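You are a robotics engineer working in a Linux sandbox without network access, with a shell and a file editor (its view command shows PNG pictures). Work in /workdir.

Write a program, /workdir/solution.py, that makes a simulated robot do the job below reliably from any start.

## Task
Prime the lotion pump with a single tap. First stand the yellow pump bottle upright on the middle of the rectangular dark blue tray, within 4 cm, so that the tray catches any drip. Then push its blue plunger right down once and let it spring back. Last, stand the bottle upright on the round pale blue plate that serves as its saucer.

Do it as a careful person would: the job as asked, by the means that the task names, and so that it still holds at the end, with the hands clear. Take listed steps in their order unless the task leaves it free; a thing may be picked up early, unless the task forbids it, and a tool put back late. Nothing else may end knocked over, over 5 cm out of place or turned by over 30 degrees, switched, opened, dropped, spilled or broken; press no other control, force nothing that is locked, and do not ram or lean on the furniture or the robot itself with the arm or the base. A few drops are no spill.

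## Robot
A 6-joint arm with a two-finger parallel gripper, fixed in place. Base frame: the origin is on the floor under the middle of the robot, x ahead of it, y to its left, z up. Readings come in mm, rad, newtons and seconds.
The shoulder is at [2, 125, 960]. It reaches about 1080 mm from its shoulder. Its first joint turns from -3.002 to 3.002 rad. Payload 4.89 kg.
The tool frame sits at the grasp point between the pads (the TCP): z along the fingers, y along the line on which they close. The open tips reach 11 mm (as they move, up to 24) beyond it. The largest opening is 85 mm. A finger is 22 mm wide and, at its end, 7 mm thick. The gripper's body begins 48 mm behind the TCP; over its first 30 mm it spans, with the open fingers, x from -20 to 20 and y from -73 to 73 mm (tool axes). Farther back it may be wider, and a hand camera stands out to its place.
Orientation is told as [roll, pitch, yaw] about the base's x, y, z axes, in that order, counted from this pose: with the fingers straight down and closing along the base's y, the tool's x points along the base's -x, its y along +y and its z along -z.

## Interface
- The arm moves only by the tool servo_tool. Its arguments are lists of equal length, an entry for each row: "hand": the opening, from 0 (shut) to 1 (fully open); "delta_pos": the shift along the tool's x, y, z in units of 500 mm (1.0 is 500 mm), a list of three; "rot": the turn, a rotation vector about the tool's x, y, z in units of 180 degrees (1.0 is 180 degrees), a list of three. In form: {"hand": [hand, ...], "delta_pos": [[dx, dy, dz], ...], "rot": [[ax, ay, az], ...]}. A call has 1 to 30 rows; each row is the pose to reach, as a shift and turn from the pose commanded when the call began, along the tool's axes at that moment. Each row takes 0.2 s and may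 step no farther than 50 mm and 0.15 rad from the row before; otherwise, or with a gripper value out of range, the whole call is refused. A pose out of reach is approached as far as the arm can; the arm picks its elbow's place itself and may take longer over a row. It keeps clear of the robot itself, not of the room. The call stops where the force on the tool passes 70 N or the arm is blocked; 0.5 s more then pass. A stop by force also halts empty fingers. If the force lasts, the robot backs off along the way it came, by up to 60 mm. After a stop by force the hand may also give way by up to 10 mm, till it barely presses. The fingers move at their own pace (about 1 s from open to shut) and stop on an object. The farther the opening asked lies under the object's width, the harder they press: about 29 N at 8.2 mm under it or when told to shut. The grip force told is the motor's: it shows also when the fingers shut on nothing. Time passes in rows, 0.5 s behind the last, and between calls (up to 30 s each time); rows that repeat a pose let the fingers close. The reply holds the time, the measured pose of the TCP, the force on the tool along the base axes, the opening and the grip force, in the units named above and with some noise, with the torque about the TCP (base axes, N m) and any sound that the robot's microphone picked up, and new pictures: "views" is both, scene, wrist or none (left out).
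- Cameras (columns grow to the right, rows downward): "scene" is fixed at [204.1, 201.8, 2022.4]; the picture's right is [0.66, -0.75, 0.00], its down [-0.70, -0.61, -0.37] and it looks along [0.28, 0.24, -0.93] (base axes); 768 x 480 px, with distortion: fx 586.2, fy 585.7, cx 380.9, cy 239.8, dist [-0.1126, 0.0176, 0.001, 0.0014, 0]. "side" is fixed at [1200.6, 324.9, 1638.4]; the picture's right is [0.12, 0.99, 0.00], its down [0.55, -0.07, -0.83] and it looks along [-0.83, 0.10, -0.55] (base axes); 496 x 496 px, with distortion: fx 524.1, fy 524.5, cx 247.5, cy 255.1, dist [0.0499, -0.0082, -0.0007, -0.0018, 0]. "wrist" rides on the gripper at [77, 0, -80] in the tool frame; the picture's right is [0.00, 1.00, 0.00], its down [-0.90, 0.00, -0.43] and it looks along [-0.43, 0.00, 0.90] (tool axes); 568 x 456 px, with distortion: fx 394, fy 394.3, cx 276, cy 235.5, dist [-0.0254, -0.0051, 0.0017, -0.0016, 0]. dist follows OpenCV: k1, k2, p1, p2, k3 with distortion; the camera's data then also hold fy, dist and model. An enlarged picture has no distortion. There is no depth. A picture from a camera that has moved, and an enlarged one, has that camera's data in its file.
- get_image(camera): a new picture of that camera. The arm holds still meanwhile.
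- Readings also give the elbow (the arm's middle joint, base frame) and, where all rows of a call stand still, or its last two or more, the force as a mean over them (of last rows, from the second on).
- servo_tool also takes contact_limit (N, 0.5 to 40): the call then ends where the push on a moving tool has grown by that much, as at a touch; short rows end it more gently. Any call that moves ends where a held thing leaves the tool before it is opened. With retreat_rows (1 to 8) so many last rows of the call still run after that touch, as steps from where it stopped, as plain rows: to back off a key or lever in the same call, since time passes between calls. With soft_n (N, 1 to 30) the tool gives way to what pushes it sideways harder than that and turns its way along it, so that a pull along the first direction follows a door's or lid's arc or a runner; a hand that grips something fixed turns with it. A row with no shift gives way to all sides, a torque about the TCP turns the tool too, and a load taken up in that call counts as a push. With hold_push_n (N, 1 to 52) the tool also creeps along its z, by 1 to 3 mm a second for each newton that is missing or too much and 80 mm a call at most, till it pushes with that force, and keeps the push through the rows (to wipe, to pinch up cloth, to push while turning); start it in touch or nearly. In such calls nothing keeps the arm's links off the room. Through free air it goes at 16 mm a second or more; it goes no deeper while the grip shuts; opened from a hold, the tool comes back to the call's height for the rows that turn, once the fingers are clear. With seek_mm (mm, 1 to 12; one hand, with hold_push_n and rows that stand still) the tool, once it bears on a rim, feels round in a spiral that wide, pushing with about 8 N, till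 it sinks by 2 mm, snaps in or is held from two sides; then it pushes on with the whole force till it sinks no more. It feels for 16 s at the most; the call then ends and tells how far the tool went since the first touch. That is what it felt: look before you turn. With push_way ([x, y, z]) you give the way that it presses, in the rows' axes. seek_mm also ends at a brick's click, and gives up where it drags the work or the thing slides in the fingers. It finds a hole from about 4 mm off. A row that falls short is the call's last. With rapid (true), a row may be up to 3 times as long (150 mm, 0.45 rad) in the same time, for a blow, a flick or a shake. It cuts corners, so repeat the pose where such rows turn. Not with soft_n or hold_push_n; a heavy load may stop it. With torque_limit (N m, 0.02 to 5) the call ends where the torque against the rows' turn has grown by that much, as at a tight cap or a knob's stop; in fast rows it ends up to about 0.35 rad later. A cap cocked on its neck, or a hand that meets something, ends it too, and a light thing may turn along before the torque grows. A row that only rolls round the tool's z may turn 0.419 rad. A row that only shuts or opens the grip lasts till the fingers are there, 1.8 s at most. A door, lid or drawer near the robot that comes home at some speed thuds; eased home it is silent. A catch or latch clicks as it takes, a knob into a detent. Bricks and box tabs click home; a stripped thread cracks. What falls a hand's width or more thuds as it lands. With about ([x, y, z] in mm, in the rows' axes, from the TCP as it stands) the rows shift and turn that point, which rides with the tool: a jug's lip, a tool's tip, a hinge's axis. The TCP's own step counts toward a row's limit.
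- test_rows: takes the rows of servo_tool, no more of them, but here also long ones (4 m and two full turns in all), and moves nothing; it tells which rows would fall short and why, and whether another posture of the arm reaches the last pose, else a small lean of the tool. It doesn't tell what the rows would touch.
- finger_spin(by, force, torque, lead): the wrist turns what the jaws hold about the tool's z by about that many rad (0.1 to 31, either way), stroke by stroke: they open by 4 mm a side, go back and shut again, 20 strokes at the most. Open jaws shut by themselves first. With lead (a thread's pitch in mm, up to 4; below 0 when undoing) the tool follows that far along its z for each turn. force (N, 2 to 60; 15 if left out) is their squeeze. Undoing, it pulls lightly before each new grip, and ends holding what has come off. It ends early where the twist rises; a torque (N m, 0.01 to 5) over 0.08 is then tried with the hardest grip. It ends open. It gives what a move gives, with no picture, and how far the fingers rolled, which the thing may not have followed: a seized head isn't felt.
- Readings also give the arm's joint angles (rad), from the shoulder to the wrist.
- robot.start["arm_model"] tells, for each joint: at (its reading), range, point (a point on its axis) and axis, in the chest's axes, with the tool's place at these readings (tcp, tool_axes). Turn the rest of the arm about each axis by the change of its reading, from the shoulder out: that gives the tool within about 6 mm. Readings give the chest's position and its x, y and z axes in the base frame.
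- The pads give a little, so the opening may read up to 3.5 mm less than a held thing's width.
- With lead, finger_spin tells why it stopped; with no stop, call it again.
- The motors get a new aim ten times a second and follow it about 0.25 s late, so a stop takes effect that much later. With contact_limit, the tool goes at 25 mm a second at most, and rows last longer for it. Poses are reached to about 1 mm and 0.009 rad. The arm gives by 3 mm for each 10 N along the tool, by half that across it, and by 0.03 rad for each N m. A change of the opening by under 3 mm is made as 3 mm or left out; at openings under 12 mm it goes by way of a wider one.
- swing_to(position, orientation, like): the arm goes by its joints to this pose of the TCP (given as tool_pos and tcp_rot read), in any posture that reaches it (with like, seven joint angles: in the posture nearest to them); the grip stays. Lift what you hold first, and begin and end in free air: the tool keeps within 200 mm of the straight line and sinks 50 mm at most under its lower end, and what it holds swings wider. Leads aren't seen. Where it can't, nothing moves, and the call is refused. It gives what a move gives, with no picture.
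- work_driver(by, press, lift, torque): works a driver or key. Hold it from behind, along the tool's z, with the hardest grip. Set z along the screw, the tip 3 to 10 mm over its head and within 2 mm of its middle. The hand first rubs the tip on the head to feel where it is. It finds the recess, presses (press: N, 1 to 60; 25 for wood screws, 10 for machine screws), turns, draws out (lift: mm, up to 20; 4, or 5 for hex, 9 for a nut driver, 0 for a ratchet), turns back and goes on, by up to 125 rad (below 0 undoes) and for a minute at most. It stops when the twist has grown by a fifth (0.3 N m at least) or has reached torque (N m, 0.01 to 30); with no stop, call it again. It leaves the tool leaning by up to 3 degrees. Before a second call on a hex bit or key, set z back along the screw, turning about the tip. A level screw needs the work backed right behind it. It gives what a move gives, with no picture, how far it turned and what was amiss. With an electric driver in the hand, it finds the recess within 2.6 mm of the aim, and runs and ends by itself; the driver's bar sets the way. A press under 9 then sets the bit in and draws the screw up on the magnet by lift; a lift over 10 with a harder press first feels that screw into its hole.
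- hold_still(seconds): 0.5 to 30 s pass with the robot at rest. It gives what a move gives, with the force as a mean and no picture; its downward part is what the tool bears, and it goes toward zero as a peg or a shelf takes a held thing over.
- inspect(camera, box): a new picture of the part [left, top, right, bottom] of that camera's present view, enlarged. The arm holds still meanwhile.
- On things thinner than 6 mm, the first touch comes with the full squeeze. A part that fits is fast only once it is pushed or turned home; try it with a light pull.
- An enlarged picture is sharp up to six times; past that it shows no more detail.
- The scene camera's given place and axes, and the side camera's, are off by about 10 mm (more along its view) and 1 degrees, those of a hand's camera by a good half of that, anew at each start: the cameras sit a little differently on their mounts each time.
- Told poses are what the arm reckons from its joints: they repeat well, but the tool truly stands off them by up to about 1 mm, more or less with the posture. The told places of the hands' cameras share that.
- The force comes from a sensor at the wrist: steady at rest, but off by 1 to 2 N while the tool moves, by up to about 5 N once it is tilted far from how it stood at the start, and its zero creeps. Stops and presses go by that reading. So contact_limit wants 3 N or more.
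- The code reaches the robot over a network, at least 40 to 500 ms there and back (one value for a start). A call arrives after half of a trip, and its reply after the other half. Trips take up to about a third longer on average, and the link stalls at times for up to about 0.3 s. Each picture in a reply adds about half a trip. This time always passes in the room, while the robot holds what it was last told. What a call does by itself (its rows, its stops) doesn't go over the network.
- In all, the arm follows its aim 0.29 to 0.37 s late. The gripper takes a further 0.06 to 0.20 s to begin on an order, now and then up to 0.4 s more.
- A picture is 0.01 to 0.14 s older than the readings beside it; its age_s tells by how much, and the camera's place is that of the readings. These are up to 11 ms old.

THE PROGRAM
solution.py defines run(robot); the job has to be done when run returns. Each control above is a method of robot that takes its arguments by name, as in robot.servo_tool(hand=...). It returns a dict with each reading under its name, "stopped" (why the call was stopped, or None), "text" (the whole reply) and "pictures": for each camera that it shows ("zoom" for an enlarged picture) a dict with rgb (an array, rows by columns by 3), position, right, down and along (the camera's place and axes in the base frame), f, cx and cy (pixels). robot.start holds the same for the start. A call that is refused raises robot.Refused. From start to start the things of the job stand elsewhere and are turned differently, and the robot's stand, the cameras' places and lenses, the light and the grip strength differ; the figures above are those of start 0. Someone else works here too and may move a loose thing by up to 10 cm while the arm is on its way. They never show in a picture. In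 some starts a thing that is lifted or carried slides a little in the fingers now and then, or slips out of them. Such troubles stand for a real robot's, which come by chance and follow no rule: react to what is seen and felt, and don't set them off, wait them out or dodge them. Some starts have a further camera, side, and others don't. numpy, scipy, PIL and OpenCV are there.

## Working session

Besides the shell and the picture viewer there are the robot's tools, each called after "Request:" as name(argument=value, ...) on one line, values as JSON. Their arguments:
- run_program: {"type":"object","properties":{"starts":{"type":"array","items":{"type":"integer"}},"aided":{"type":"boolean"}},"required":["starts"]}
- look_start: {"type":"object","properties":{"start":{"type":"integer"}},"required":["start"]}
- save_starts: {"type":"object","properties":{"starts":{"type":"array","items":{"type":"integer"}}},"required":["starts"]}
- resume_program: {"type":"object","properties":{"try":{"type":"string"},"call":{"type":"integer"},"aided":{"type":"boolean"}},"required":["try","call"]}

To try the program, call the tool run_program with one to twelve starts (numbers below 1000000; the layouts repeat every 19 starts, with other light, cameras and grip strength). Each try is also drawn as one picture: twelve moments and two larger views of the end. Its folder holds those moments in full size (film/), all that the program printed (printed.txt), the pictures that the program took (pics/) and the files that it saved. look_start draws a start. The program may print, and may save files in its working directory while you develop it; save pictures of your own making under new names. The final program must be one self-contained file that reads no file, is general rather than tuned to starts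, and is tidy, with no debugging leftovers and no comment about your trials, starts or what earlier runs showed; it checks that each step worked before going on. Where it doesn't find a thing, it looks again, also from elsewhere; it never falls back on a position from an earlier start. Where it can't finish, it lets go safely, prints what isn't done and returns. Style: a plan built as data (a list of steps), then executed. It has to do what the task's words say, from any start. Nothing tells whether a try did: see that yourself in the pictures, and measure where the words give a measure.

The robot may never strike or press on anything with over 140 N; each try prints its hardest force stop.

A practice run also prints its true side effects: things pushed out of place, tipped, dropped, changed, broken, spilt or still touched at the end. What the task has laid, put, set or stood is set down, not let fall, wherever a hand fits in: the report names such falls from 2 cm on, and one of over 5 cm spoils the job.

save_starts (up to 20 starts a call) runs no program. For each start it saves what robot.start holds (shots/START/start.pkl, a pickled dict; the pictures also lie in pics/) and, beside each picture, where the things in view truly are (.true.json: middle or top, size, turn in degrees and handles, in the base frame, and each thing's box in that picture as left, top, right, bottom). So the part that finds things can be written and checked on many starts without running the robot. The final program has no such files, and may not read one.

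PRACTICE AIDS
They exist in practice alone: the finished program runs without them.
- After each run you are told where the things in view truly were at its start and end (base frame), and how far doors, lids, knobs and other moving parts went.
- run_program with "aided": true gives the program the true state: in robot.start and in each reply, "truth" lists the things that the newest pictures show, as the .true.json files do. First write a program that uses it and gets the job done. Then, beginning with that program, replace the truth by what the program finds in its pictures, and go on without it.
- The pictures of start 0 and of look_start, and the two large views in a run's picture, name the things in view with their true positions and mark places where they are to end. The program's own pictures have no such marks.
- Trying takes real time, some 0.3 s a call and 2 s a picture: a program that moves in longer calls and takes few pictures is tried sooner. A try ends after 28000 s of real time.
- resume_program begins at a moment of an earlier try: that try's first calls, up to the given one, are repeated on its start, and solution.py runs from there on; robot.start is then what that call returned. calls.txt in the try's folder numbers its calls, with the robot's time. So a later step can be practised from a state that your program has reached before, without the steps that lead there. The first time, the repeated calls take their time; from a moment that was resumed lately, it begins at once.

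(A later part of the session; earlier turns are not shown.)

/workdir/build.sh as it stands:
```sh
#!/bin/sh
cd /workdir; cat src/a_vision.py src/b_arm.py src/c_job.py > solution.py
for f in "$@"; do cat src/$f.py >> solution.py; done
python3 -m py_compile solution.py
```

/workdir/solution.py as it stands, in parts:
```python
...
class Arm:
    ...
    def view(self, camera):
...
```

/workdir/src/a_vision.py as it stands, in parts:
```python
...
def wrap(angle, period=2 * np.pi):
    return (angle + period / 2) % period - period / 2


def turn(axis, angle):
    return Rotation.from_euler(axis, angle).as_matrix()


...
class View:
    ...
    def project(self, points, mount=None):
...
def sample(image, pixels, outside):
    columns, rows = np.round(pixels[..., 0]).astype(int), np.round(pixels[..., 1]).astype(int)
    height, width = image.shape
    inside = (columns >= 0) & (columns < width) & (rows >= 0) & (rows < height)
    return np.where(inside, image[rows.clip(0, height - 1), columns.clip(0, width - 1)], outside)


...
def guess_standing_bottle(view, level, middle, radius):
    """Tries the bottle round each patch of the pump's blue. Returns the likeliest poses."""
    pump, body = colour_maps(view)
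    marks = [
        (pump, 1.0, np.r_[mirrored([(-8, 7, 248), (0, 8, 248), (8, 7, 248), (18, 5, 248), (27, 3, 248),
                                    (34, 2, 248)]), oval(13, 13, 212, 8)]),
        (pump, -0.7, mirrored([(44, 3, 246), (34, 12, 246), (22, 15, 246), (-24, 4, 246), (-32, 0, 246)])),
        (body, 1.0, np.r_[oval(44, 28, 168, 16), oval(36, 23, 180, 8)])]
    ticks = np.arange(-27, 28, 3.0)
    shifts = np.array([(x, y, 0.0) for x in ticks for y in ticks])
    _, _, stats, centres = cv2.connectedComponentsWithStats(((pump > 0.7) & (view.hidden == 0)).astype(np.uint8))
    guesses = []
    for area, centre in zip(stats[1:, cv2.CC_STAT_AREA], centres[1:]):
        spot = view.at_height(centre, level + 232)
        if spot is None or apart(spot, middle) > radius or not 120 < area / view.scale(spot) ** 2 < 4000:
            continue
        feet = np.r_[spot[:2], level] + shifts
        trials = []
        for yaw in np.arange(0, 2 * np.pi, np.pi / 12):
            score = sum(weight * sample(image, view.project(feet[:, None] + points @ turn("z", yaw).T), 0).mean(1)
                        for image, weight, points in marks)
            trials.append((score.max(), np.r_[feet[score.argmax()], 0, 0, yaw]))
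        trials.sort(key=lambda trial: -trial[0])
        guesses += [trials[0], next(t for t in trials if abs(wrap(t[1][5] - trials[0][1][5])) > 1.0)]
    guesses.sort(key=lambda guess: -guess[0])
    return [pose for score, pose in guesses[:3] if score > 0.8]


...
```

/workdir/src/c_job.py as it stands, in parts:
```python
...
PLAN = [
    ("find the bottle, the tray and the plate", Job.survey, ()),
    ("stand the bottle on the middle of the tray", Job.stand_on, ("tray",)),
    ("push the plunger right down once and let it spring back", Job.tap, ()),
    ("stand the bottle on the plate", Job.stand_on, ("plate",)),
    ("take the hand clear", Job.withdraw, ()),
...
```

```bash
cd /workdir && cat src/c_job.py
```

```text
# ---------------------------------------------------------------- the job

NAMES = ("bottle", "tray", "plate")
OPEN = 0.8              # the fingers' opening round the collar
TIP_HEIGHT = 200.5      # the fingertips' height over the bottle's foot in the grip
ABOVE = 75.0            # this far over the grip the fingers clear the pump's head
LIFT = 43.0             # the carried foot's height over the counter: it clears the rims even after a slide
LEANS = (0.26, 0.4, 0.55)   # a leaning tool reaches farther than an upright one
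WANDER = 140.0          # how far from its last place a thing is sought first
TOLERANCE = {"tray": 20.0, "plate": 10.0}
LEANING = 0.04          # a bottle that tilts more than this isn't upright
OVER_PLUNGER = 35.0     # the fingertips' height over the plunger before and after the tap
HARDEST_TAP = 52.0
BORNE = 3.0             # this much of the bottle's weight is felt beyond doubt


class Failure(Exception):
    """A step can't be finished."""


class Slipped(Exception):
    """The collar has left the fingers."""


Hold = namedtuple("Hold", "foot axes width")    # the held bottle, in the tool's frame


class Job:
    def __init__(self, robot):
        self.robot = robot
        self.arm = Arm(robot)
        self.pose = {}
        self.level = self.arm.chest[2]
        self.calibrated = False
        self.hold = None
        self.taken_from = None
        self.unloaded = None    # the force reading before the bottle was taken up

    # ------------------------------------------------------------ seeing

    def slack(self, name, tilt=0.0):
        height = 15.0 if not self.calibrated else 6.0 if name == "bottle" else 1.0
        return np.array([30.0, 30.0, height, tilt, tilt, 0.0 if name == "plate" else 0.4])

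    def mask_for(self, view, name):
        return view.mask_with(None if name == "bottle" else self.pose.get("bottle"))

    def search(self, view, name, middle, radius, last=None):
        """The best fit of a thing within `radius` of a place, or None if the picture doesn't show it."""
        sighting = Sighting(view, name, self.mask_for(view, name))
        if name == "bottle":
            guesses = guess_standing_bottle(view, self.level + 2, middle, radius)
        else:
            score, guess = guess_flat(sighting, self.level, middle, radius)
            guesses = [guess] if score > 0.25 else []
        if last is not None:
            guesses += [last * [1, 1, 1, 0, 0, 1]] + ([last] if tilt_of(last) > LEANING else [])
        support, share = (0.62 if name == "bottle" else 0.72, 0.2) if radius <= WANDER else (0.72, 0.45)
        fits = [fit for fit in (refit(sighting, guess, self.slack(name)) for guess in guesses) if fit.share > share]
        best = max(fits, key=lambda fit: fit.support + 0.2 * fit.share, default=None)
        if name == "bottle" and self.calibrated and best is not None and best.support < 0.85:
            best = self.allow_lean(sighting, best)
        return best if best is not None and best.support > support else None

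    def allow_lean(self, sighting, upright):
        """A leaning bottle's fit if that is clearly better than the upright one's."""
        fits = [refit(sighting, guess, self.slack("bottle", 0.1)) for guess in guess_leaning_bottle(upright.pose)]
        best = max(fits, key=lambda fit: fit.support + 0.2 * fit.share)
        leans = tilt_of(best.pose) > LEANING and best.support > max(upright.support + 0.08, 0.7)
        return best if leans else upright

    def sight(self, view, name, radius=WANDER):
        """Looks for a thing round its last place and notes where it is. Tells whether it was seen."""
        last = self.pose.get(name)
        middle, radius = (self.arm.position, 700.0) if last is None else (last, radius)
        fit = self.search(view, name, middle, radius, last)
        if fit is not None:
            self.pose[name] = fit.pose
        return fit is not None

    def travel(self, position, axes):
        """Moves the empty hand through free air, rising over the bottle first."""
        arm = self.arm
        low = self.level + HEAD_TOP + 35 - arm.position[2]
        if low > 5 and apart(position, arm.position) > 25:
            arm.rise(low, speed=100)
        if arm.move(position, axes, rest=1):
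            raise Failure("the arm was stopped on its way")

    def look(self, target, distance, swing=0.0, lean=-0.15):
        """A wrist picture of a place, leaning the tool as much more as the arm's reach calls for."""
        arm = self.arm
        for more in np.arange(0, 0.6, 0.1):
            axes = tool_axes(arm.bearing(target) + swing, lean + more)
            position = target - axes @ (arm.camera + distance * arm.gaze)
            position[2] = max(position[2], self.level + HEAD_TOP + 55)
            if arm.can_reach((position, axes)):
                self.travel(position, axes)
                break
        return arm.view("wrist")

    def look_at_pump(self, swing, lean):
        return self.look(placed(COLLAR_MIDDLE * UP, self.pose["bottle"]), 225.0, swing, lean)

    def room_views(self, swing=0.0):
        """Pictures of the fixed cameras, with the arm drawn back and swung aside by `swing`."""
        arm, aside = self.arm, turn("z", swing)
        self.travel(arm.chest + aside @ (arm.home[0] - arm.chest), aside @ arm.home[1])
        return [arm.view(camera) for camera in ("scene", "side") if camera in self.robot.start["pictures"]]

    def rough_places(self, views, names):
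        """Where the fixed cameras see these things: near enough to aim the wrist camera."""
        places = {}
        for view in views:
            for name in names:
                fit = None if name in places else self.search(view, name, self.arm.chest, 1100.0)
                if fit is not None:
                    places[name] = fit.pose
        return places

    def gauge_level(self, view):
        """The counter's height, from how large the plate or the tray looks."""
        for name in ("plate", "tray"):
            sighting = Sighting(view, name, view.hidden)
            score, guess = max((guess_flat(sighting, self.arm.chest[2] + rise, self.arm.chest, 1100.0)
                                for rise in np.arange(-250, 101, 50)), key=lambda trial: trial[0])
            if score > 0.45:
                fit = refit(sighting, guess, self.slack(name) * [1, 1, 3, 1, 1, 1])
                if fit.support > 0.8:
                    self.level = fit.pose[2]
                    return True
        return False

    def viewpoints(self, name):
        """Where to look for a thing: its last place, where the fixed cameras see it, round the other things."""
        if name in self.pose:
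            yield self.pose[name], 0.0
            yield self.pose[name], 0.8
        for place in self.rough_places(self.room_views(), [name]).values():
            yield place, -0.5
        for place in list(self.pose.values()):
            yield place, 0.0
            yield place, -0.8

    def find(self, name):
        """Goes looking for a thing with an empty hand."""
        for place, swing in self.viewpoints(name):
            if self.sight(self.look(np.r_[place[:2], self.level + 60], 470.0, swing), name, 700.0):
                return
        raise Failure(f"the {name} isn't to be seen standing anywhere")

    def survey(self):
        """Finds the three things, and the wrist camera's true mount from several views of them."""
        for swing in (0.0, 0.5, -0.5):
            views = self.room_views(swing)
            if any(self.gauge_level(view) for view in views + [self.arm.view("wrist")]):
                break
        else:
            raise Failure("neither the plate nor the tray is to be seen")
        self.pose = self.rough_places(views, NAMES)
        for name in NAMES:
            if name not in self.pose:
                self.find(name)
        if not any(self.calibrate(aside) for aside in (0.0, 0.3, -0.3, 0.15)):
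            raise Failure("the wrist pictures don't agree on where the things are")

    def survey_views(self, aside):
        """One view of the whole place of work, then three of the pump from different sides."""
        yield self.look((self.pose["tray"][:3] + self.pose["plate"][:3]) / 2, 520.0, aside)
        for swing, lean in ((-1.25, 0.3), (0.0, -0.2), (1.25, 0.3)):
            yield self.look_at_pump(swing + aside, lean)

    def calibrate(self, aside):
        """Fits the camera's mount and the things' places to all the views at once. Tells whether they agree."""
        sightings = [Sighting(view, name, self.mask_for(view, name))
                     for view in self.survey_views(aside) for name in NAMES if self.sight(view, name)]
        if sum(sighting.name == "bottle" for sighting in sightings) < 3:
            self.find("bottle")
            return False
        seen = {sighting.name: np.r_[self.pose[sighting.name][:2], self.level, self.pose[sighting.name][3:]]
                for sighting in sightings}
        fitted = fit_outlines(sightings, seen, {name: self.slack(name) for name in seen},
                              (22.0, 15.0, 10.0, 6.0, 4.0, 2.5, 1.5, 1.5), calibrate=True)
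        if any(judge(sighting, fitted[sighting.name]).support < 0.6 for sighting in sightings):
            self.arm.mount[:] = 0
            return False
        self.level, self.calibrated = fitted["bottle"][2], True
        self.pose.update(fitted)
        for name in NAMES:
            if name not in fitted:
                self.pose[name][2] = self.level
                self.find(name)
        return True

    def stands_on(self, name):
        """Whether the bottle, as last seen, stands upright on the middle of the tray or the plate."""
        bottle = self.pose["bottle"]
        return (apart(bottle, self.pose[name]) < TOLERANCE[name] and tilt_of(bottle) < LEANING
                and abs(bottle[2] - self.level - FLOOR[name]) < 6)

    def check(self, name, view=None):
        """Looks afresh at the bottle and the tray or the plate, and tells whether it stands there."""
        view = view or self.arm.view("wrist")
        for thing in ("bottle", name):
            if not self.sight(view, thing):
                self.find(thing)
        return self.stands_on(name)

    # ------------------------------------------------------------ holding the bottle

    def grip_pose(self, heading, lean, above=0.0):
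        """The tool's pose with the collar between the pads, or this far above that."""
        bottle = self.pose["bottle"]
        axes = axes_of(bottle) @ tool_axes(heading - bottle[5], lean)
        beyond = (COLLAR_MIDDLE - TIP_HEIGHT) / np.cos(lean) - tip_reach(COLLAR_WIDTH)
        return placed((COLLAR_MIDDLE + above) * UP, bottle) + beyond * axes[:, 2], axes

    def heading_along_nozzle(self):
        """Of the two headings that keep the nozzle between the fingers, the one more away from the robot."""
        outwards = self.arm.bearing(self.pose["bottle"])
        return outwards + wrap(self.pose["bottle"][5] - outwards, np.pi)

    def choose_grip(self, name):
        """The tool's heading, and the least lean with which it reaches both the bottle and its goal."""
        arm, goal, heading = self.arm, self.pose[name], self.heading_along_nozzle()
        for lean in LEANS:
            position, axes = self.grip_pose(heading, lean, ABOVE)
            over_goal = np.r_[goal[:2], position[2]], tool_axes(arm.bearing(goal), lean)
            if arm.can_reach((position, axes), over_goal):
                return heading, lean
        return heading, LEANS[0]

    def pick_up(self, name):
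        """Takes the bottle by its collar, looking again above it and before the fingers shut."""
        arm = self.arm
        arm.opening = OPEN
        for _ in range(6):
            heading, lean = self.choose_grip(name)
            position, axes = self.grip_pose(heading, lean, ABOVE)
            self.travel(position, axes)
            if not self.sight(arm.view("wrist"), "bottle"):
                self.find("bottle")
                continue
            heading += wrap(self.pose["bottle"][5] - heading, np.pi)
            position, axes = self.grip_pose(heading, lean, ABOVE)
            if apart(position, arm.position) > 10 or Rotation.from_matrix(axes.T @ arm.axes).magnitude() > 0.15:
                continue
            arm.move(*self.grip_pose(heading, lean, ABOVE - 20), speed=80)
            if self.close_on_collar(heading, lean):
                return
            arm.set_fingers(OPEN)
            arm.move(position, axes, speed=60)
        raise Failure("the fingers couldn't get round the bottle's collar")

    def close_on_collar(self, heading, lean):
        arm, bottle = self.arm, self.pose["bottle"]
        if arm.move(*self.grip_pose(heading, lean), speed=40, contact_limit=4):
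            return False
        view = arm.view("wrist")
        fit = refit(Sighting(view, "bottle", view.hidden), bottle, self.slack("bottle") * [1, 1, 1, 1, 1, 0.2])
        if fit.support < 0.55 or apart(fit.pose, bottle) > 8:
            return False
        self.pose["bottle"] = self.taken_from = fit.pose
        if arm.move(*self.grip_pose(heading, lean), speed=15, contact_limit=4):
            return False
        self.unloaded = arm.push
        arm.set_fingers(0.0)
        if abs(arm.width - COLLAR_WIDTH) > 3.5:
            return False
        self.note_hold(fit.pose)
        return True

    def note_hold(self, pose):
        arm = self.arm
        self.pose["bottle"] = pose
        self.hold = Hold((pose[:3] - arm.position) @ arm.axes, arm.axes.T @ axes_of(pose), arm.width)

    def follow_hold(self, stopped):
        """Moves the bottle's noted pose along with the tool, and makes sure that it is still held."""
        arm = self.arm
        self.pose["bottle"] = pose_of(arm.position + arm.axes @ self.hold.foot, arm.axes @ self.hold.axes)
        if arm.width < self.hold.width - 4 or "left the tool" in (stopped or ""):
            raise Slipped

    def sight_hold(self, view, slides=(0, 6, 12)):
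        """Sees how far the bottle has slid in the fingers. Tells whether it was seen there."""
        sighting = Sighting(view, "bottle", view.hidden)
        slack = np.array([2.0, 2.0, 6.0, 0.008, 0.008, 0.08])
        best = max((refit(sighting, self.pose["bottle"] - [0, 0, slide, 0, 0, 0], slack, reaches=(5.0, 3.0, 2.0, 1.2))
                    for slide in slides), key=lambda fit: fit.support)
        if best.support > 0.55:
            self.note_hold(best.pose)
        return best.support > 0.55

    def carry(self, place, heading=None, speed=80.0):
        """Brings the held bottle's foot, upright, to a place; the tool turns to `heading` if that is given."""
        arm = self.arm
        swing = 0.0 if heading is None else wrap(heading - np.arctan2(-arm.axes[1, 0], -arm.axes[0, 0]))
        tool = turn("z", self.pose["bottle"][5] + swing) @ self.hold.axes.T
        stopped = arm.move(place - tool @ self.hold.foot, tool, speed=speed, spin_rate=0.45, rest=2)
        self.follow_hold(stopped)
        if stopped:
            raise Failure("the carried bottle ran into something")

    def heading_at(self, name):
        """Outwards from the robot; at the tray, with the nozzle as near its long axis as that allows."""
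        goal = self.pose[name]
        outwards = self.arm.bearing(goal)
        return outwards + (np.clip(wrap(goal[5] - outwards, np.pi), -0.35, 0.35) if name == "tray" else 0.0)

    def sight_goal(self, name, outwards=0.0, leftwards=0.0):
        """Carries the bottle over the tray or the plate, or beside that, and looks at both from there."""
        goal = self.pose[name]
        aside = turn("z", self.arm.bearing(goal)) @ [outwards, leftwards, 0.0]
        self.carry(np.r_[goal[:2], self.level + LIFT] + aside, self.heading_at(name))
        view = self.arm.view("wrist")
        self.sight_hold(view)
        return self.sight(view, name)

    def bring_over(self, name):
        """Lifts the bottle and centres it over the tray or the plate, following that if it has been moved."""
        self.carry(np.r_[self.pose["bottle"][:2], self.level + LIFT], speed=50.0)
        self.sight_hold(self.arm.view("wrist"))
        if not any(self.sight_goal(name, *aside) for aside in ((0, 0), (-80, 0), (-80, 110), (-80, -110), (-160, 0))):
            raise Failure(f"the {name} isn't to be seen where it was, nor near there")
        if apart(self.pose["bottle"], self.pose[name]) > 8:
            self.sight_goal(name)
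        self.carry(np.r_[self.pose[name][:2], self.pose["bottle"][2]], speed=30.0)

    def lower(self, lowest):
        """Lowers the held bottle till something bears it, its foot no lower than `lowest`."""
        arm = self.arm
        self.follow_hold(arm.rise(0, rest=2))
        hanging = arm.push
        for _ in range(5):
            self.follow_hold(arm.rise(lowest - self.pose["bottle"][2], speed=25, contact_limit=4))
            self.follow_hold(arm.rise(-1.0, rest=3))
            if arm.push > hanging + 2.5:
                return True
        return False

    def release(self):
        self.arm.set_fingers(OPEN)
        self.hold = None
        self.arm.rise(ABOVE, speed=90, rest=1)

    def set_down(self, name):
        """Lets go only once the bottle is felt to be borne and is seen to stand in its place."""
        for _ in range(4):
            self.bring_over(name)
            if self.lower(self.level + FLOOR[name] - 6):
                view = self.arm.view("wrist")
                self.sight_hold(view)
                self.sight(view, name)
                if self.stands_on(name):
                    self.release()
                    return
        raise Failure(f"the bottle doesn't come to rest on the {name}")

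    def recover(self):
        """After a slip: keeps the bottle if it still hangs by its head, else finds it again."""
        arm = self.arm
        arm.rise(0, rest=4)
        if arm.push < self.unloaded - BORNE and self.sight_hold(arm.view("wrist"), range(0, 43, 6)):
            return
        self.release()
        self.pose["bottle"][2] = self.level + 2
        if not self.sight(arm.view("wrist"), "bottle"):
            self.find("bottle")

    # ------------------------------------------------------------ the steps

    def stand_on(self, name):
        for _ in range(10):
            try:
                if self.hold is None:
                    self.pick_up(name)
                self.set_down(name)
                if self.check(name):
                    return
            except Slipped:
                print("The bottle has slipped.")
                self.recover()
        raise Failure(f"the bottle doesn't stay on the {name}")

    def tap_pose(self):
        """The shut fingertips on the plunger, the tool as upright as the arm's reach allows."""
        arm, bottle = self.arm, self.pose["bottle"]
        plunger = np.r_[bottle[:2], self.level + FLOOR["tray"] + HEAD_TOP]
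        for lean in (0.0,) + LEANS:
            axes = tool_axes(self.heading_along_nozzle(), lean)
            position = plunger - axes @ [9.0 if lean else 0.0, 0, tip_reach(0)]
            if arm.can_reach((position + OVER_PLUNGER * UP, axes)):
                break
        return position, axes

    def poise_over_plunger(self):
        """Brings the shut fingers just over the plunger, once the bottle is seen to be still on the tray.

        Returns the tool's height at the end of the stroke.
        """
        arm = self.arm
        for _ in range(5):
            position, axes = self.tap_pose()
            arm.opening = OPEN
            self.travel(position + OVER_PLUNGER * UP, axes)
            if not self.check("tray"):
                self.stand_on("tray")
                continue
            position, axes = self.tap_pose()
            if apart(position, arm.position) < 10:
                arm.set_fingers(0.0)
                arm.move(position + 8 * UP, axes, speed=60, rest=2)
                return position[2] - STROKE
        raise Failure("the fingers couldn't be brought over the plunger")

    def press_home(self, bottom, free):
        """Pushes down, never easing off, till the fingers sink no farther. Tells whether that was at the stop."""
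        arm = self.arm
        while arm.push - free < HARDEST_TAP and arm.position[2] > bottom - 6:
            height = arm.position[2]
            depth = 1.4 * max(height - bottom, 0) + 3      # more than is left, since the arm gives
            if arm.rise(-depth, speed=45):
                break
            if height - arm.position[2] < depth / 4 and arm.position[2] < bottom + 5:
                return True
        return False

    def plunger_is_up(self, view):
        """Whether the head's outline fits its place at rest better than its place pushed down."""
        if not self.sight(view, "bottle"):
            return False
        head = Sighting(view, "head", view.hidden)
        up, down = (judge(head, self.pose["bottle"] - [0, 0, depth, 0, 0, 0]).support for depth in (0, STROKE))
        return up > down

    def tap(self):
        """One full stroke. It is tried again only if the fingers met nothing."""
        arm = self.arm
        for _ in range(3):
            bottom = self.poise_over_plunger()
            free = arm.push
            home = self.press_home(bottom, free)
            met = arm.push > free + 2
            arm.rise(bottom + STROKE + OVER_PLUNGER - arm.position[2], speed=100, rest=1)
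            arm.set_fingers(OPEN)
            if met:
                break
        if not home:
            raise Failure("the plunger wasn't felt to reach its stop")
        if not (self.plunger_is_up(arm.view("wrist"))
                or any(self.plunger_is_up(self.look_at_pump(swing, 0.3)) for swing in (0.0, 0.9, -0.9))):
            raise Failure("the plunger wasn't seen to spring back")

    def withdraw(self):
        """Takes the hand away, and sets the bottle right if it has left the plate meanwhile."""
        for _ in range(3):
            if self.check("plate", self.look(self.pose["bottle"][:3] + 120 * UP, 360.0, 0.0, 0.15)):
                return
            self.stand_on("plate")
        raise Failure("the bottle doesn't stay on the plate")

    def let_go(self):
        """Puts a held bottle back where it stood, or else down where it is, and lifts the hand clear."""
        if self.hold is not None:
            with suppress(Failure, Slipped):
                self.carry(np.r_[self.taken_from[:2], self.level + LIFT])
            with suppress(Slipped):
                self.lower(self.level - 4)
        self.arm.set_fingers(OPEN)
        self.arm.rise(max(self.level + HEAD_TOP + 60 - self.arm.position[2], 0.0), speed=90)


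PLAN = [
    ("find the bottle, the tray and the plate", Job.survey, ()),
    ("stand the bottle on the middle of the tray", Job.stand_on, ("tray",)),
    ("push the plunger right down once and let it spring back", Job.tap, ()),
    ("stand the bottle on the plate", Job.stand_on, ("plate",)),
    ("take the hand clear", Job.withdraw, ()),
]


def run(robot):
    job = Job(robot)
    for index, (text, step, arguments) in enumerate(PLAN):
        try:
            step(job, *arguments)
        except (Failure, robot.Refused) as trouble:
            job.let_go()
            print(f"Stopped: {trouble}. Not done: " + "; ".join(later[0] for later in PLAN[index:]) + ".")
            return
    print("Done: the pump is primed and the bottle stands on the plate.")
```

```bash
cd /workdir && ls runs | tail -14; ls runs/015_start1011; cat runs/015_start1011/printed.txt; echo ----; cut -c1-220 runs/015_start1011/log.txt | head -120
```

```text
014_start330
014_start332
015_start1000
015_start1001
015_start1002
015_start1003
015_start1004
015_start1005
015_start1006
015_start1007
015_start1008
015_start1009
015_start1010
015_start1011
calls.pkl
calls.txt
film
film.png
log.txt
pics
printed.txt
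solution.py
The bottle has slipped.
Done: the pump is primed and the bottle stands on the plate.
----
   #1 servo 1.3 [347.6, 173.0, 1375.2] Fz -0.01 w 85.1  
  = gauge_level True level 916.544 [0.0, 0.0, 0.0, 0.0, 0.0, 0.0]
      see bottle [455.3 463.1 928.9 t0.0 y25] sup 0.98 sh 1.00 0.2s
      see tray [666.5 336.2 909.3 t0.0 y46] sup 0.97 sh 1.00 1.2s
      see plate [388.4 657.0 916.6 t0.0 y0] sup 1.00 sh 1.00 0.1s
> calibrate
   #5 None
   #6 servo 9.1 [467.1, 433.9, 1319.5] Fz -0.2 w 85.1  
      see bottle [465.1 438.5 905.5 t0.0 y25] sup 0.99 sh 1.00 0.1s
      see tray [672.7 310.5 903.6 t0.0 y45] sup 0.98 sh 0.84 0.2s
      see plate [399.8 637.6 906.0 t0.0 y0] sup 1.00 sh 0.78 0.0s
   #8 None
   #9 servo 13.9 [415.3, 461.3, 1228.0] Fz 0.5 w 85.1  
      see bottle [459.3 436.3 908.4 t0.0 y26] sup 0.94 sh 1.00 0.1s
      see tray [668.0 308.5 906.7 t0.0 y45] sup 0.99 sh 0.69 0.2s
      see plate None 0.0s
   #11 None
   #12 servo 19.1 [461.9, 440.3, 1243.0] Fz -0.5 w 85.1  
      see bottle [465.3 438.2 905.4 t0.0 y25] sup 0.99 sh 1.00 0.1s
      see tray [672.4 310.5 906.2 t0.0 y44] sup 0.95 sh 0.36 0.2s
      see plate [400.0 637.4 906.2 t0.0 y0] sup 1.00 sh 0.69 0.0s
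   #14 None
   #15 servo 24.1 [492.5, 389.3, 1228.7] Fz -0.2 w 85.1  
      see bottle [464.5 446.0 907.4 t0.0 y27] sup 0.93 sh 1.00 0.2s
      see tray None 0.2s
      see plate [396.7 646.8 903.4 t0.0 y0] sup 1.00 sh 0.36 0.0s
  = calibrate True level 909.798 [0.5, 0.9, 5.7, -5.9, -0.1, 3.5] bottle[460.5 441.6 909.8 t0.0 y26] tray[668.6 314.8 909.3 t0.0 y45] plate[394.6 640.2 909.0 t0.0 y0]
> pick_up tray
   #17 None
   #18 servo 29.7 [456.9, 440.5, 1208.4] Fz 0.3 w 68.4  
      see bottle [461.0 441.8 909.2 t0.0 y26] sup 0.97 sh 0.96 0.1s
   #20 servo 32.1 [458.3, 440.0, 1186.9] Fz 0.5 w 68.4  
> close_on_collar
   #21 servo 35.5 [458.3, 440.2, 1133.3] Fz 0.2 w 68.4  
   #23 servo 37.6 [457.1, 441.0, 1133.2] Fz 0.0 w 68.4  
   #24 servo 39.7 [457.2, 440.9, 1133.4] Fz 0.0 w 32.7  
> bring_over tray
   #25 servo 41.9 [456.6, 441.0, 1174.7] Fz -6.4 w 22.0 stopped in row 5: the held thing left the tool; th 
> recover
   #26 servo 44.1 [456.3, 441.1, 1175.0] Fz -6.4 w 22.0  
      hold True [457.7 441.4 921.7 t0.1 y26] foot in tool [65.0, -0.8, 244.8]
> bring_over tray
   #28 servo 47.5 [456.8, 440.5, 1205.4] Fz -6.55 w 22.0  
      hold True [458.0 440.7 952.4 t0.2 y26] foot in tool [65.2, -0.8, 244.5]
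   #30 servo 53.1 [667.7, 313.3, 1205.4] Fz -6.25 w 22.0  
      hold True [668.3 315.1 948.3 t0.1 y44] foot in tool [67.2, -0.9, 248.2]
      see tray [668.6 314.5 908.4 t0.0 y45] sup 1.00 sh 0.35 0.2s
   #32 servo 55.6 [667.6, 313.4, 1205.4] Fz -6.39 w 22.0  
> lower
   #33 servo 57.3 [667.6, 313.4, 1205.4] Fz -6.42 w 22.0  
   #34 servo 60.1 [667.2, 313.6, 1171.5] Fz -4.8 w 22.0 stopped in row 9: the force on the tool changed by 
   #35 servo 62.1 [667.8, 312.4, 1171.6] Fz -3.35 w 22.0  
      hold True [667.7 314.5 914.3 t0.2 y43] foot in tool [67.6, -0.7, 248.3]
      see tray [668.3 314.3 908.6 t0.0 y45] sup 0.98 sh 0.37 0.2s
> release
   #37 servo 65.0 [667.8, 312.8, 1170.4] Fz -0.26 w 68.0  
   #38 servo 67.4 [667.5, 312.7, 1245.1] Fz 0.0 w 68.0  
> check tray
      see bottle [667.9 315.5 913.9 t0.0 y45] sup 0.97 sh 0.93 0.1s
      see tray [668.6 314.0 909.0 t0.0 y45] sup 0.98 sh 0.41 0.2s
  = check True
> poise_over_plunger
   #40 None
   #41 servo 70.9 [668.0, 316.2, 1223.6] Fz 0.0 w 68.0  
> check tray
      see bottle [667.6 315.5 914.2 t0.0 y46] sup 0.95 sh 1.00 0.1s
      see tray [668.3 314.4 908.3 t0.0 y45] sup 0.99 sh 0.66 0.2s
  = check True
   #43 None
   #44 servo 74.5 [668.0, 316.1, 1223.7] Fz -0.01 w 0.0  
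   #45 servo 76.5 [667.9, 314.9, 1196.8] Fz -0.32 w 0.0  
> press_home
   #46 servo 78.5 [667.7, 314.8, 1177.5] Fz 26.7 w 0.0  
   #47 servo 79.8 [667.5, 314.8, 1175.0] Fz 32.3 w 0.0  
   #48 servo 81.1 [667.1, 315.1, 1173.9] Fz 35.7 w 0.0  
   #49 servo 82.4 [667.0, 315.1, 1173.9] Fz 43.2 w 0.0  
  = press_home True
   #50 servo 84.4 [668.7, 315.1, 1202.2] Fz -0.7 w 0.0  
   #51 servo 86.7 [668.7, 315.1, 1202.2] Fz -0.66 w 68.4  
> plunger_is_up
      see bottle [667.7 315.3 914.0 t0.0 y45] sup 0.96 sh 1.00 0.1s
  = plunger_is_up True
> pick_up plate
   #53 None
   #54 servo 89.6 [664.9, 313.0, 1212.9] Fz -0.1 w 68.4  
      see bottle [668.0 315.4 913.5 t0.0 y44] sup 0.96 sh 0.96 0.1s
   #56 servo 92.0 [665.7, 313.1, 1191.8] Fz 0.4 w 68.4  
> close_on_collar
   #57 servo 95.3 [665.6, 313.0, 1136.6] Fz 0.1 w 68.4  
   #59 servo 97.3 [664.8, 312.9, 1138.9] Fz 0.0 w 68.4  
   #60 servo 99.5 [664.9, 312.9, 1139.0] Fz 0.41 w 32.7  
> bring_over plate
   #61 servo 101.8 [664.8, 313.4, 1176.7] Fz -6.58 w 32.7  
      hold True [667.0 315.5 952.5 t0.1 y45] foot in tool [54.2, 0.4, 217.6]
   #63 servo 109.4 [392.1, 636.1, 1177.9] Fz -5.97 w 32.7  
      hold True [393.2 639.3 952.7 t0.2 y63] foot in tool [54.2, -0.2, 218.6]
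      see plate [395.1 639.8 909.6 t0.0 y0] sup 1.00 sh 0.42 0.0s
   #65 servo 112.0 [393.7, 635.8, 1177.7] Fz -6.25 w 32.7  
> lower
   #66 servo 113.6 [393.6, 635.8, 1177.7] Fz -6.26 w 32.7  
   #67 servo 116.6 [393.5, 636.3, 1140.1] Fz -4.5 w 32.7 stopped in row 9: the force on the tool changed by 
   #68 servo 118.4 [393.7, 635.6, 1140.0] Fz -3.11 w 32.7  
      hold True [395.0 639.7 914.5 t0.1 y63] foot in tool [54.4, -0.4, 218.9]
      see plate [395.3 640.1 909.4 t0.0 y0] sup 1.00 sh 0.45 0.0s
> release
   #70 servo 121.1 [393.8, 635.5, 1138.8] Fz 0.15 w 68.4  
   #71 servo 123.4 [393.7, 635.7, 1214.2] Fz 0.0 w 68.4  
> check plate
      see bottle [394.4 640.1 913.9 t0.0 y64] sup 0.85 sh 0.96 1.0s
      see plate [395.1 639.6 909.7 t0.0 y0] sup 1.00 sh 0.41 0.0s
  = check True
   #73 None
   #74 servo 127.8 [340.8, 540.1, 1263.8] Fz -0.3 w 68.4  
> check plate
      see bottle [393.7 639.8 914.9 t0.0 y-115] sup 0.83 sh 1.00 1.0s
      see plate [395.2 640.8 909.1 t0.0 y0] sup 1.00 sh 0.83 0.0s
  = check True
```

```bash
cd /workdir && cat runs/015_start1009/printed.txt; echo ----; cut -c1-220 runs/015_start1009/log.txt | head -120; cat src/z_debug.py
```

```text
The bottle has slipped.
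Done: the pump is primed and the bottle stands on the plate.
----
   #1 servo 1.2 [378.6, 87.9, 1321.1] Fz -0.04 w 85.3  
  = gauge_level True level 902.684 [0.0, 0.0, 0.0, 0.0, 0.0, 0.0]
      see bottle [497.4 418.0 914.2 t0.0 y-139] sup 0.99 sh 1.00 0.1s
      see tray [730.9 304.0 905.7 t0.0 y46] sup 0.97 sh 1.00 1.3s
      see plate [420.9 643.7 903.0 t0.0 y0] sup 1.00 sh 1.00 0.1s
> calibrate
   #5 None
   #6 servo 8.7 [512.1, 414.6, 1310.9] Fz -0.8 w 85.3  
      see bottle [502.5 432.3 918.6 t0.0 y-139] sup 0.99 sh 1.00 0.1s
      see tray [736.6 319.6 914.8 t0.0 y45] sup 0.86 sh 0.76 0.2s
      see plate [424.5 658.7 920.4 t0.0 y0] sup 1.00 sh 0.72 0.0s
   #8 None
   #9 servo 13.0 [452.8, 457.1, 1241.0] Fz -0.1 w 85.3  
      see bottle [500.7 437.3 917.2 t0.0 y-137] sup 0.93 sh 1.00 0.1s
      see tray [733.4 324.5 919.0 t0.0 y46] sup 0.77 sh 0.79 0.2s
      see plate None 0.0s
   #11 None
   #12 servo 17.6 [504.6, 440.7, 1251.8] Fz -1.0 w 85.3  
      see bottle [503.5 432.4 918.9 t0.0 y-139] sup 1.00 sh 1.00 0.1s
      see tray None 0.2s
      see plate [425.7 658.7 921.2 t0.0 y0] sup 1.00 sh 0.66 0.0s
   #14 None
   #15 servo 22.1 [528.1, 382.8, 1241.7] Fz -0.2 w 85.3  
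      see bottle [508.2 425.8 917.9 t0.0 y-139] sup 0.88 sh 1.00 0.1s
      see tray None 0.2s
      see plate [428.1 654.0 913.1 t0.0 y0] sup 0.98 sh 0.59 0.0s
  = calibrate True level 909.782 [1.8, 9.0, -2.6, -0.8, 0.6, -9.7] bottle[506.1 432.9 909.8 t0.0 y-139] tray[739.6 318.1 909.6 t0.0 y45] plate[430.2 659.2 908.8 t0.0 y0]
> pick_up tray
   #17 None
   #18 servo 27.0 [503.1, 430.7, 1208.3] Fz 0.1 w 68.4  
      see bottle [506.4 433.2 909.6 t0.0 y-139] sup 0.88 sh 0.94 0.1s
   #20 servo 28.9 [503.9, 431.2, 1188.5] Fz 0.6 w 68.4  
> close_on_collar
   #21 servo 32.1 [503.8, 431.2, 1132.6] Fz 0.7 w 68.4  
   #23 servo 33.8 [502.9, 430.5, 1133.4] Fz 0.6 w 68.4  
   #24 servo 35.6 [503.2, 430.2, 1133.4] Fz 0.52 w 32.8  
> bring_over tray
   #25 servo 38.0 [503.8, 430.8, 1176.0] Fz -7.09 w 32.8  
      hold True [506.5 433.4 952.6 t0.1 y-139] foot in tool [54.3, -0.6, 216.8]
   #27 servo 43.4 [737.0, 314.0, 1176.7] Fz -6.27 w 32.8  
      hold True [740.5 316.5 952.9 t0.2 y-135] foot in tool [53.9, -1.1, 217.3]
      see tray [740.8 317.6 908.9 t0.0 y44] sup 0.97 sh 0.33 0.2s
   #29 servo 45.7 [737.6, 314.4, 1176.4] Fz -6.61 w 32.8  
> lower
   #30 servo 47.3 [737.6, 314.4, 1176.5] Fz -6.61 w 32.8  
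   #31 servo 50.2 [737.8, 315.0, 1137.8] Fz -4.7 w 32.8 stopped in row 9: the force on the tool changed by 
   #32 servo 52.0 [737.9, 315.1, 1137.8] Fz -3.08 w 32.8  
      hold True [740.0 318.6 913.8 t0.2 y-135] foot in tool [54.2, -0.9, 217.4]
      see tray [740.8 317.9 907.9 t0.0 y45] sup 0.97 sh 0.35 0.2s
> release
   #34 servo 54.5 [737.9, 314.8, 1136.4] Fz 0.09 w 68.4  
   #35 servo 56.6 [737.5, 314.8, 1212.0] Fz -0.6 w 68.4  
> check tray
      see bottle [739.8 319.2 913.7 t0.0 y-135] sup 0.96 sh 0.94 0.1s
      see tray [740.3 317.3 907.5 t0.0 y45] sup 0.93 sh 0.38 0.2s
  = check True
> poise_over_plunger
   #37 None
   #38 servo 59.6 [739.6, 319.8, 1222.8] Fz -0.2 w 68.4  
> check tray
      see bottle [739.7 319.1 912.9 t0.0 y-135] sup 0.96 sh 1.00 0.1s
      see tray [740.2 317.3 907.0 t0.0 y45] sup 0.94 sh 0.64 0.2s
  = check True
   #40 None
   #41 servo 62.9 [739.5, 319.6, 1222.6] Fz -0.62 w 0.0  
   #42 servo 64.9 [740.2, 318.8, 1197.6] Fz -0.22 w 0.0  
> press_home
   #43 servo 66.7 [739.2, 318.4, 1176.4] Fz 25.3 w 0.0  
   #44 servo 67.9 [739.0, 318.3, 1174.7] Fz 30.4 w 0.0  
   #45 servo 69.1 [738.9, 318.3, 1174.7] Fz 35.1 w 0.0  
  = press_home True
   #46 servo 70.8 [740.6, 318.7, 1204.6] Fz -0.4 w 0.0  
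   #47 servo 72.8 [740.6, 318.7, 1204.5] Fz -0.45 w 68.1  
> plunger_is_up
      see bottle [739.8 318.8 913.3 t0.0 y-135] sup 0.89 sh 1.00 0.1s
  = plunger_is_up True
> pick_up plate
   #49 None
   #50 servo 75.5 [737.4, 316.5, 1212.3] Fz -1.0 w 68.1  
      see bottle [739.9 319.1 914.0 t0.0 y-135] sup 0.94 sh 0.93 0.1s
   #52 servo 77.5 [737.8, 316.4, 1192.6] Fz 0.7 w 68.1  
> close_on_collar
   #53 servo 80.7 [737.4, 316.9, 1137.0] Fz 0.2 w 68.1  
   #55 servo 82.4 [737.3, 317.2, 1137.1] Fz 0.1 w 68.1  
   #56 servo 84.4 [737.3, 317.0, 1137.2] Fz 0.29 w 32.8  
> bring_over plate
   #57 servo 86.2 [737.2, 316.7, 1176.1] Fz -0.83 w 22.1 stopped in row 6: the held thing left the tool; th 
> recover
   #58 servo 88.1 [737.1, 316.8, 1175.8] Fz -1.17 w 22.1  
> release
   #59 servo 89.9 [737.2, 316.7, 1176.2] Fz -1.29 w 68.4  
   #60 servo 92.1 [737.1, 316.7, 1251.3] Fz -1.0 w 68.4  
      see bottle [741.0 320.4 913.5 t0.0 y-136] sup 0.95 sh 0.92 0.1s
> pick_up plate
   #62 None
   #63 servo 94.6 [739.0, 317.8, 1211.9] Fz 0.6 w 68.1  
      see bottle [740.7 320.5 913.6 t0.0 y-135] sup 0.95 sh 0.93 0.1s
   #65 servo 96.6 [737.6, 317.8, 1191.9] Fz 0.5 w 68.1  
> close_on_collar
   #66 servo 99.7 [738.6, 318.5, 1137.6] Fz 0.0 w 68.1  
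   #68 servo 101.4 [738.7, 318.3, 1136.8] Fz 0.3 w 68.1  
   #69 servo 103.4 [738.7, 318.4, 1137.2] Fz -0.03 w 32.8  
> bring_over plate
   #70 servo 105.5 [739.0, 318.6, 1175.7] Fz -6.72 w 32.8  
      hold True [740.6 320.5 952.0 t0.1 y-135] foot in tool [55.5, 0.2, 216.7]
   #72 servo 113.1 [429.1, 657.3, 1175.4] Fz -6.4 w 32.8  
   #73 servo 114.7 [429.3, 656.2, 1176.4] Fz -6.37 w 32.8  
      hold True [430.0 659.9 952.3 t0.2 y-119] foot in tool [55.2, 0.3, 217.2]
      see plate [430.9 658.9 909.7 t0.0 y0] sup 1.00 sh 0.37 0.0s
   #75 servo 116.8 [429.2, 655.3, 1176.8] Fz -6.85 w 32.8  
> lower
   #76 servo 118.4 [429.2, 655.4, 1176.8] Fz -6.97 w 32.8  
   #77 servo 121.3 [429.0, 655.9, 1138.0] Fz -5.5 w 32.8 stopped in row 9: the force on the tool changed by 
   #78 servo 123.1 [429.0, 655.6, 1138.0] Fz -3.73 w 32.8  
      hold True [432.2 658.1 914.6 t0.4 y-120] foot in tool [55.3, -0.5, 216.4]
      see plate [431.2 658.9 909.7 t0.0 y0] sup 1.00 sh 0.39 0.0s
> release
   #80 servo 125.5 [429.0, 655.5, 1137.0] Fz -0.4 w 68.4  
   #81 servo 127.6 [428.9, 655.4, 1212.8] Fz -1.1 w 68.4  
> check plate


# ---------------------------------------------------------------- DEV ONLY
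import pickle, functools, time
_log = open("log.txt", "w")
_calls = []
def L(*a):
    print(*[np.round(x, 3).tolist() if isinstance(x, (np.ndarray, float)) else x for x in a], file=_log, flush=True)
def _p(p): return f"[{p[0]:.1f} {p[1]:.1f} {p[2]:.1f} t{np.degrees(tilt_of(p)):.1f} y{np.degrees(wrap(p[5])):.0f}]"
class Spy:
    def __init__(s, r): s.r = r; s.start = r.start; s.Refused = r.Refused; _calls.append(("start", {}, r.start))
    def __getattr__(s, k):
        def call(**kw):
            r = getattr(s.r, k)(**kw); _calls.append((k, kw, r))
            if k == "test_rows":
                L("   #%d" % (len(_calls) - 1), repr(r.get("would fall short"))[:70])
                return r
            if "time_s" in r: L("   #%d" % (len(_calls) - 1), k[:5], r["time_s"], r["tool_pos"], "Fz", r.get("mean force", r["wrist_force"])[2], "w", r["gripper_width"], (r["stopped"] or "")[:50], r.get("sound", ""))
            for t in r.get("truth", []) if r["pictures"] else []:
                if t["name"] == "lotion pump bottle": L("      TRUE bottle", t["centre"][:2], t["foot_top_z"][0], "yaw", wrap(t["yaw"] + 180, 360), "tilt", t["tilt"])
            return r
        return call
def _trace(name):
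    f = getattr(Job, name)
    @functools.wraps(f)
    def g(self, *a, **k):
        if name not in ("search", "sight_hold", "gauge_level"): L(">", name, *[x for x in a if isinstance(x, str)])
        t = time.process_time(); r = f(self, *a, **k)
        if name == "search": L("      see", a[1], r and f"{_p(r.pose)} sup {r.support:.2f} sh {r.share:.2f}", f"{time.process_time()-t:.1f}s")
        if name == "sight_hold": L("      hold", r, _p(self.pose["bottle"]), "foot in tool", np.round(self.hold.foot, 1))
        if name in ("calibrate", "gauge_level"): L("  =", name, r, "level", float(self.level), np.round(self.arm.mount, 1), *[n + _p(p) for n, p in self.pose.items()])
        if name in ("plunger_is_up", "press_home", "check"): L("  =", name, r)
        return r
    setattr(Job, name, g)
for _n in "search sight_hold calibrate gauge_level find pick_up close_on_collar bring_over lower release recover poise_over_plunger press_home plunger_is_up check let_go".split(): _trace(_n)
_run = run
def run(robot):
    try: _run(Spy(robot))
    finally: pickle.dump(_calls, open("calls.pkl", "wb"))
```

```bash
cd /workdir && ./build.sh && wc -l solution.py && (python3 -m pyflakes solution.py 2>&1 || true) && awk 'length>120{print FILENAME": "FNR": "length}' solution.py; grep -nE "open\(|pickle|truth|import |print\(|start[0-9]|debug|DEV|trial|earlier" solution.py; python3 - <<'E'
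import ast,re,collections
src=open('/workdir/solution.py').read()
t=ast.parse(src)
names=collections.Counter(re.findall(r"[A-Za-z_]\w*",src))
for n in ast.walk(t):
    if isinstance(n,(ast.FunctionDef,ast.ClassDef)) and names[n.name]<2: print("unused def",n.name)
    if isinstance(n,ast.Name) and isinstance(n.ctx,ast.Store) and names[n.id]<2: print("unused name",n.id,n.lineno)
    if isinstance(n,ast.Attribute) and isinstance(n.ctx,ast.Store) and names[n.attr]<2: print("unused attr",n.attr,n.lineno)
    if isinstance(n,ast.FunctionDef):
        used={m.id for m in ast.walk(n) if isinstance(m,ast.Name)}
        for a in n.args.args:
            if a.arg not in used and a.arg!='self': print("unused arg",n.name,a.arg)
E
```

```text
958 solution.py
python3.13: No module named pyflakes
7:from collections import namedtuple
8:from contextlib import suppress
10:import cv2
11:import numpy as np
12:from scipy.ndimage import map_coordinates
13:from scipy.spatial.transform import Rotation
331:        trials = []
335:            trials.append((score.max(), np.r_[feet[score.argmax()], 0, 0, yaw]))
336:        trials.sort(key=lambda trial: -trial[0])
337:        guesses += [trials[0], next(t for t in trials if abs(wrap(t[1][5] - trials[0][1][5])) > 1.0)]
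592:                                for rise in np.arange(-250, 101, 50)), key=lambda trial: trial[0])
848:                print("The bottle has slipped.")
956:            print(f"Stopped: {trouble}. Not done: " + "; ".join(later[0] for later in PLAN[index:]) + ".")
958:    print("Done: the pump is primed and the bottle stands on the plate.")
unused def run
unused name text 951
```

```bash
cd /workdir && python3 - <<'E'
p='src/a_vision.py'; s=open(p).read()
old=s[s.index("        trials = []"):s.index("    guesses.sort(key=lambda guess")]
new='''        scored = []
        for yaw in np.arange(0, 2 * np.pi, np.pi / 12):
            score = sum(weight * sample(image, view.project(feet[:, None] + points @ turn("z", yaw).T), 0).mean(1)
                        for image, weight, points in marks)
            scored.append((score.max(), np.r_[feet[score.argmax()], 0, 0, yaw]))
        best, *others = sorted(scored, key=lambda guess: -guess[0])
        guesses += [best, next(other for other in others if abs(wrap(other[1][5] - best[1][5])) > 1.0)]
'''
s=s.replace(old,new); open(p,'w').write(s)
p='src/c_job.py'; s=open(p).read()
s=s.replace("key=lambda trial: trial[0])","key=lambda scored: scored[0])")
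s=s.replace("for index, (text, step, arguments) in enumerate(PLAN):","for index, (_, step, arguments) in enumerate(PLAN):")
s=s.replace('''"; ".join(later[0] for later in PLAN[index:])''','''"; ".join(text for text, _, _ in PLAN[index:])''')
open(p,'w').write(s)
E
./build.sh && grep -n "trial" solution.py; awk 'length>120{print FILENAME": "FNR": "length}' solution.py; tail -14 solution.py; md5sum solution.py
```

```text
    ("take the hand clear", Job.withdraw, ()),
]


def run(robot):
    job = Job(robot)
    for index, (_, step, arguments) in enumerate(PLAN):
        try:
            step(job, *arguments)
        except (Failure, robot.Refused) as trouble:
            job.let_go()
            print(f"Stopped: {trouble}. Not done: " + "; ".join(text for text, _, _ in PLAN[index:]) + ".")
            return
    print("Done: the pump is primed and the bottle stands on the plate.")
2aab2a6e2a08bac19fe6332d8b6e326b  solution.py
```

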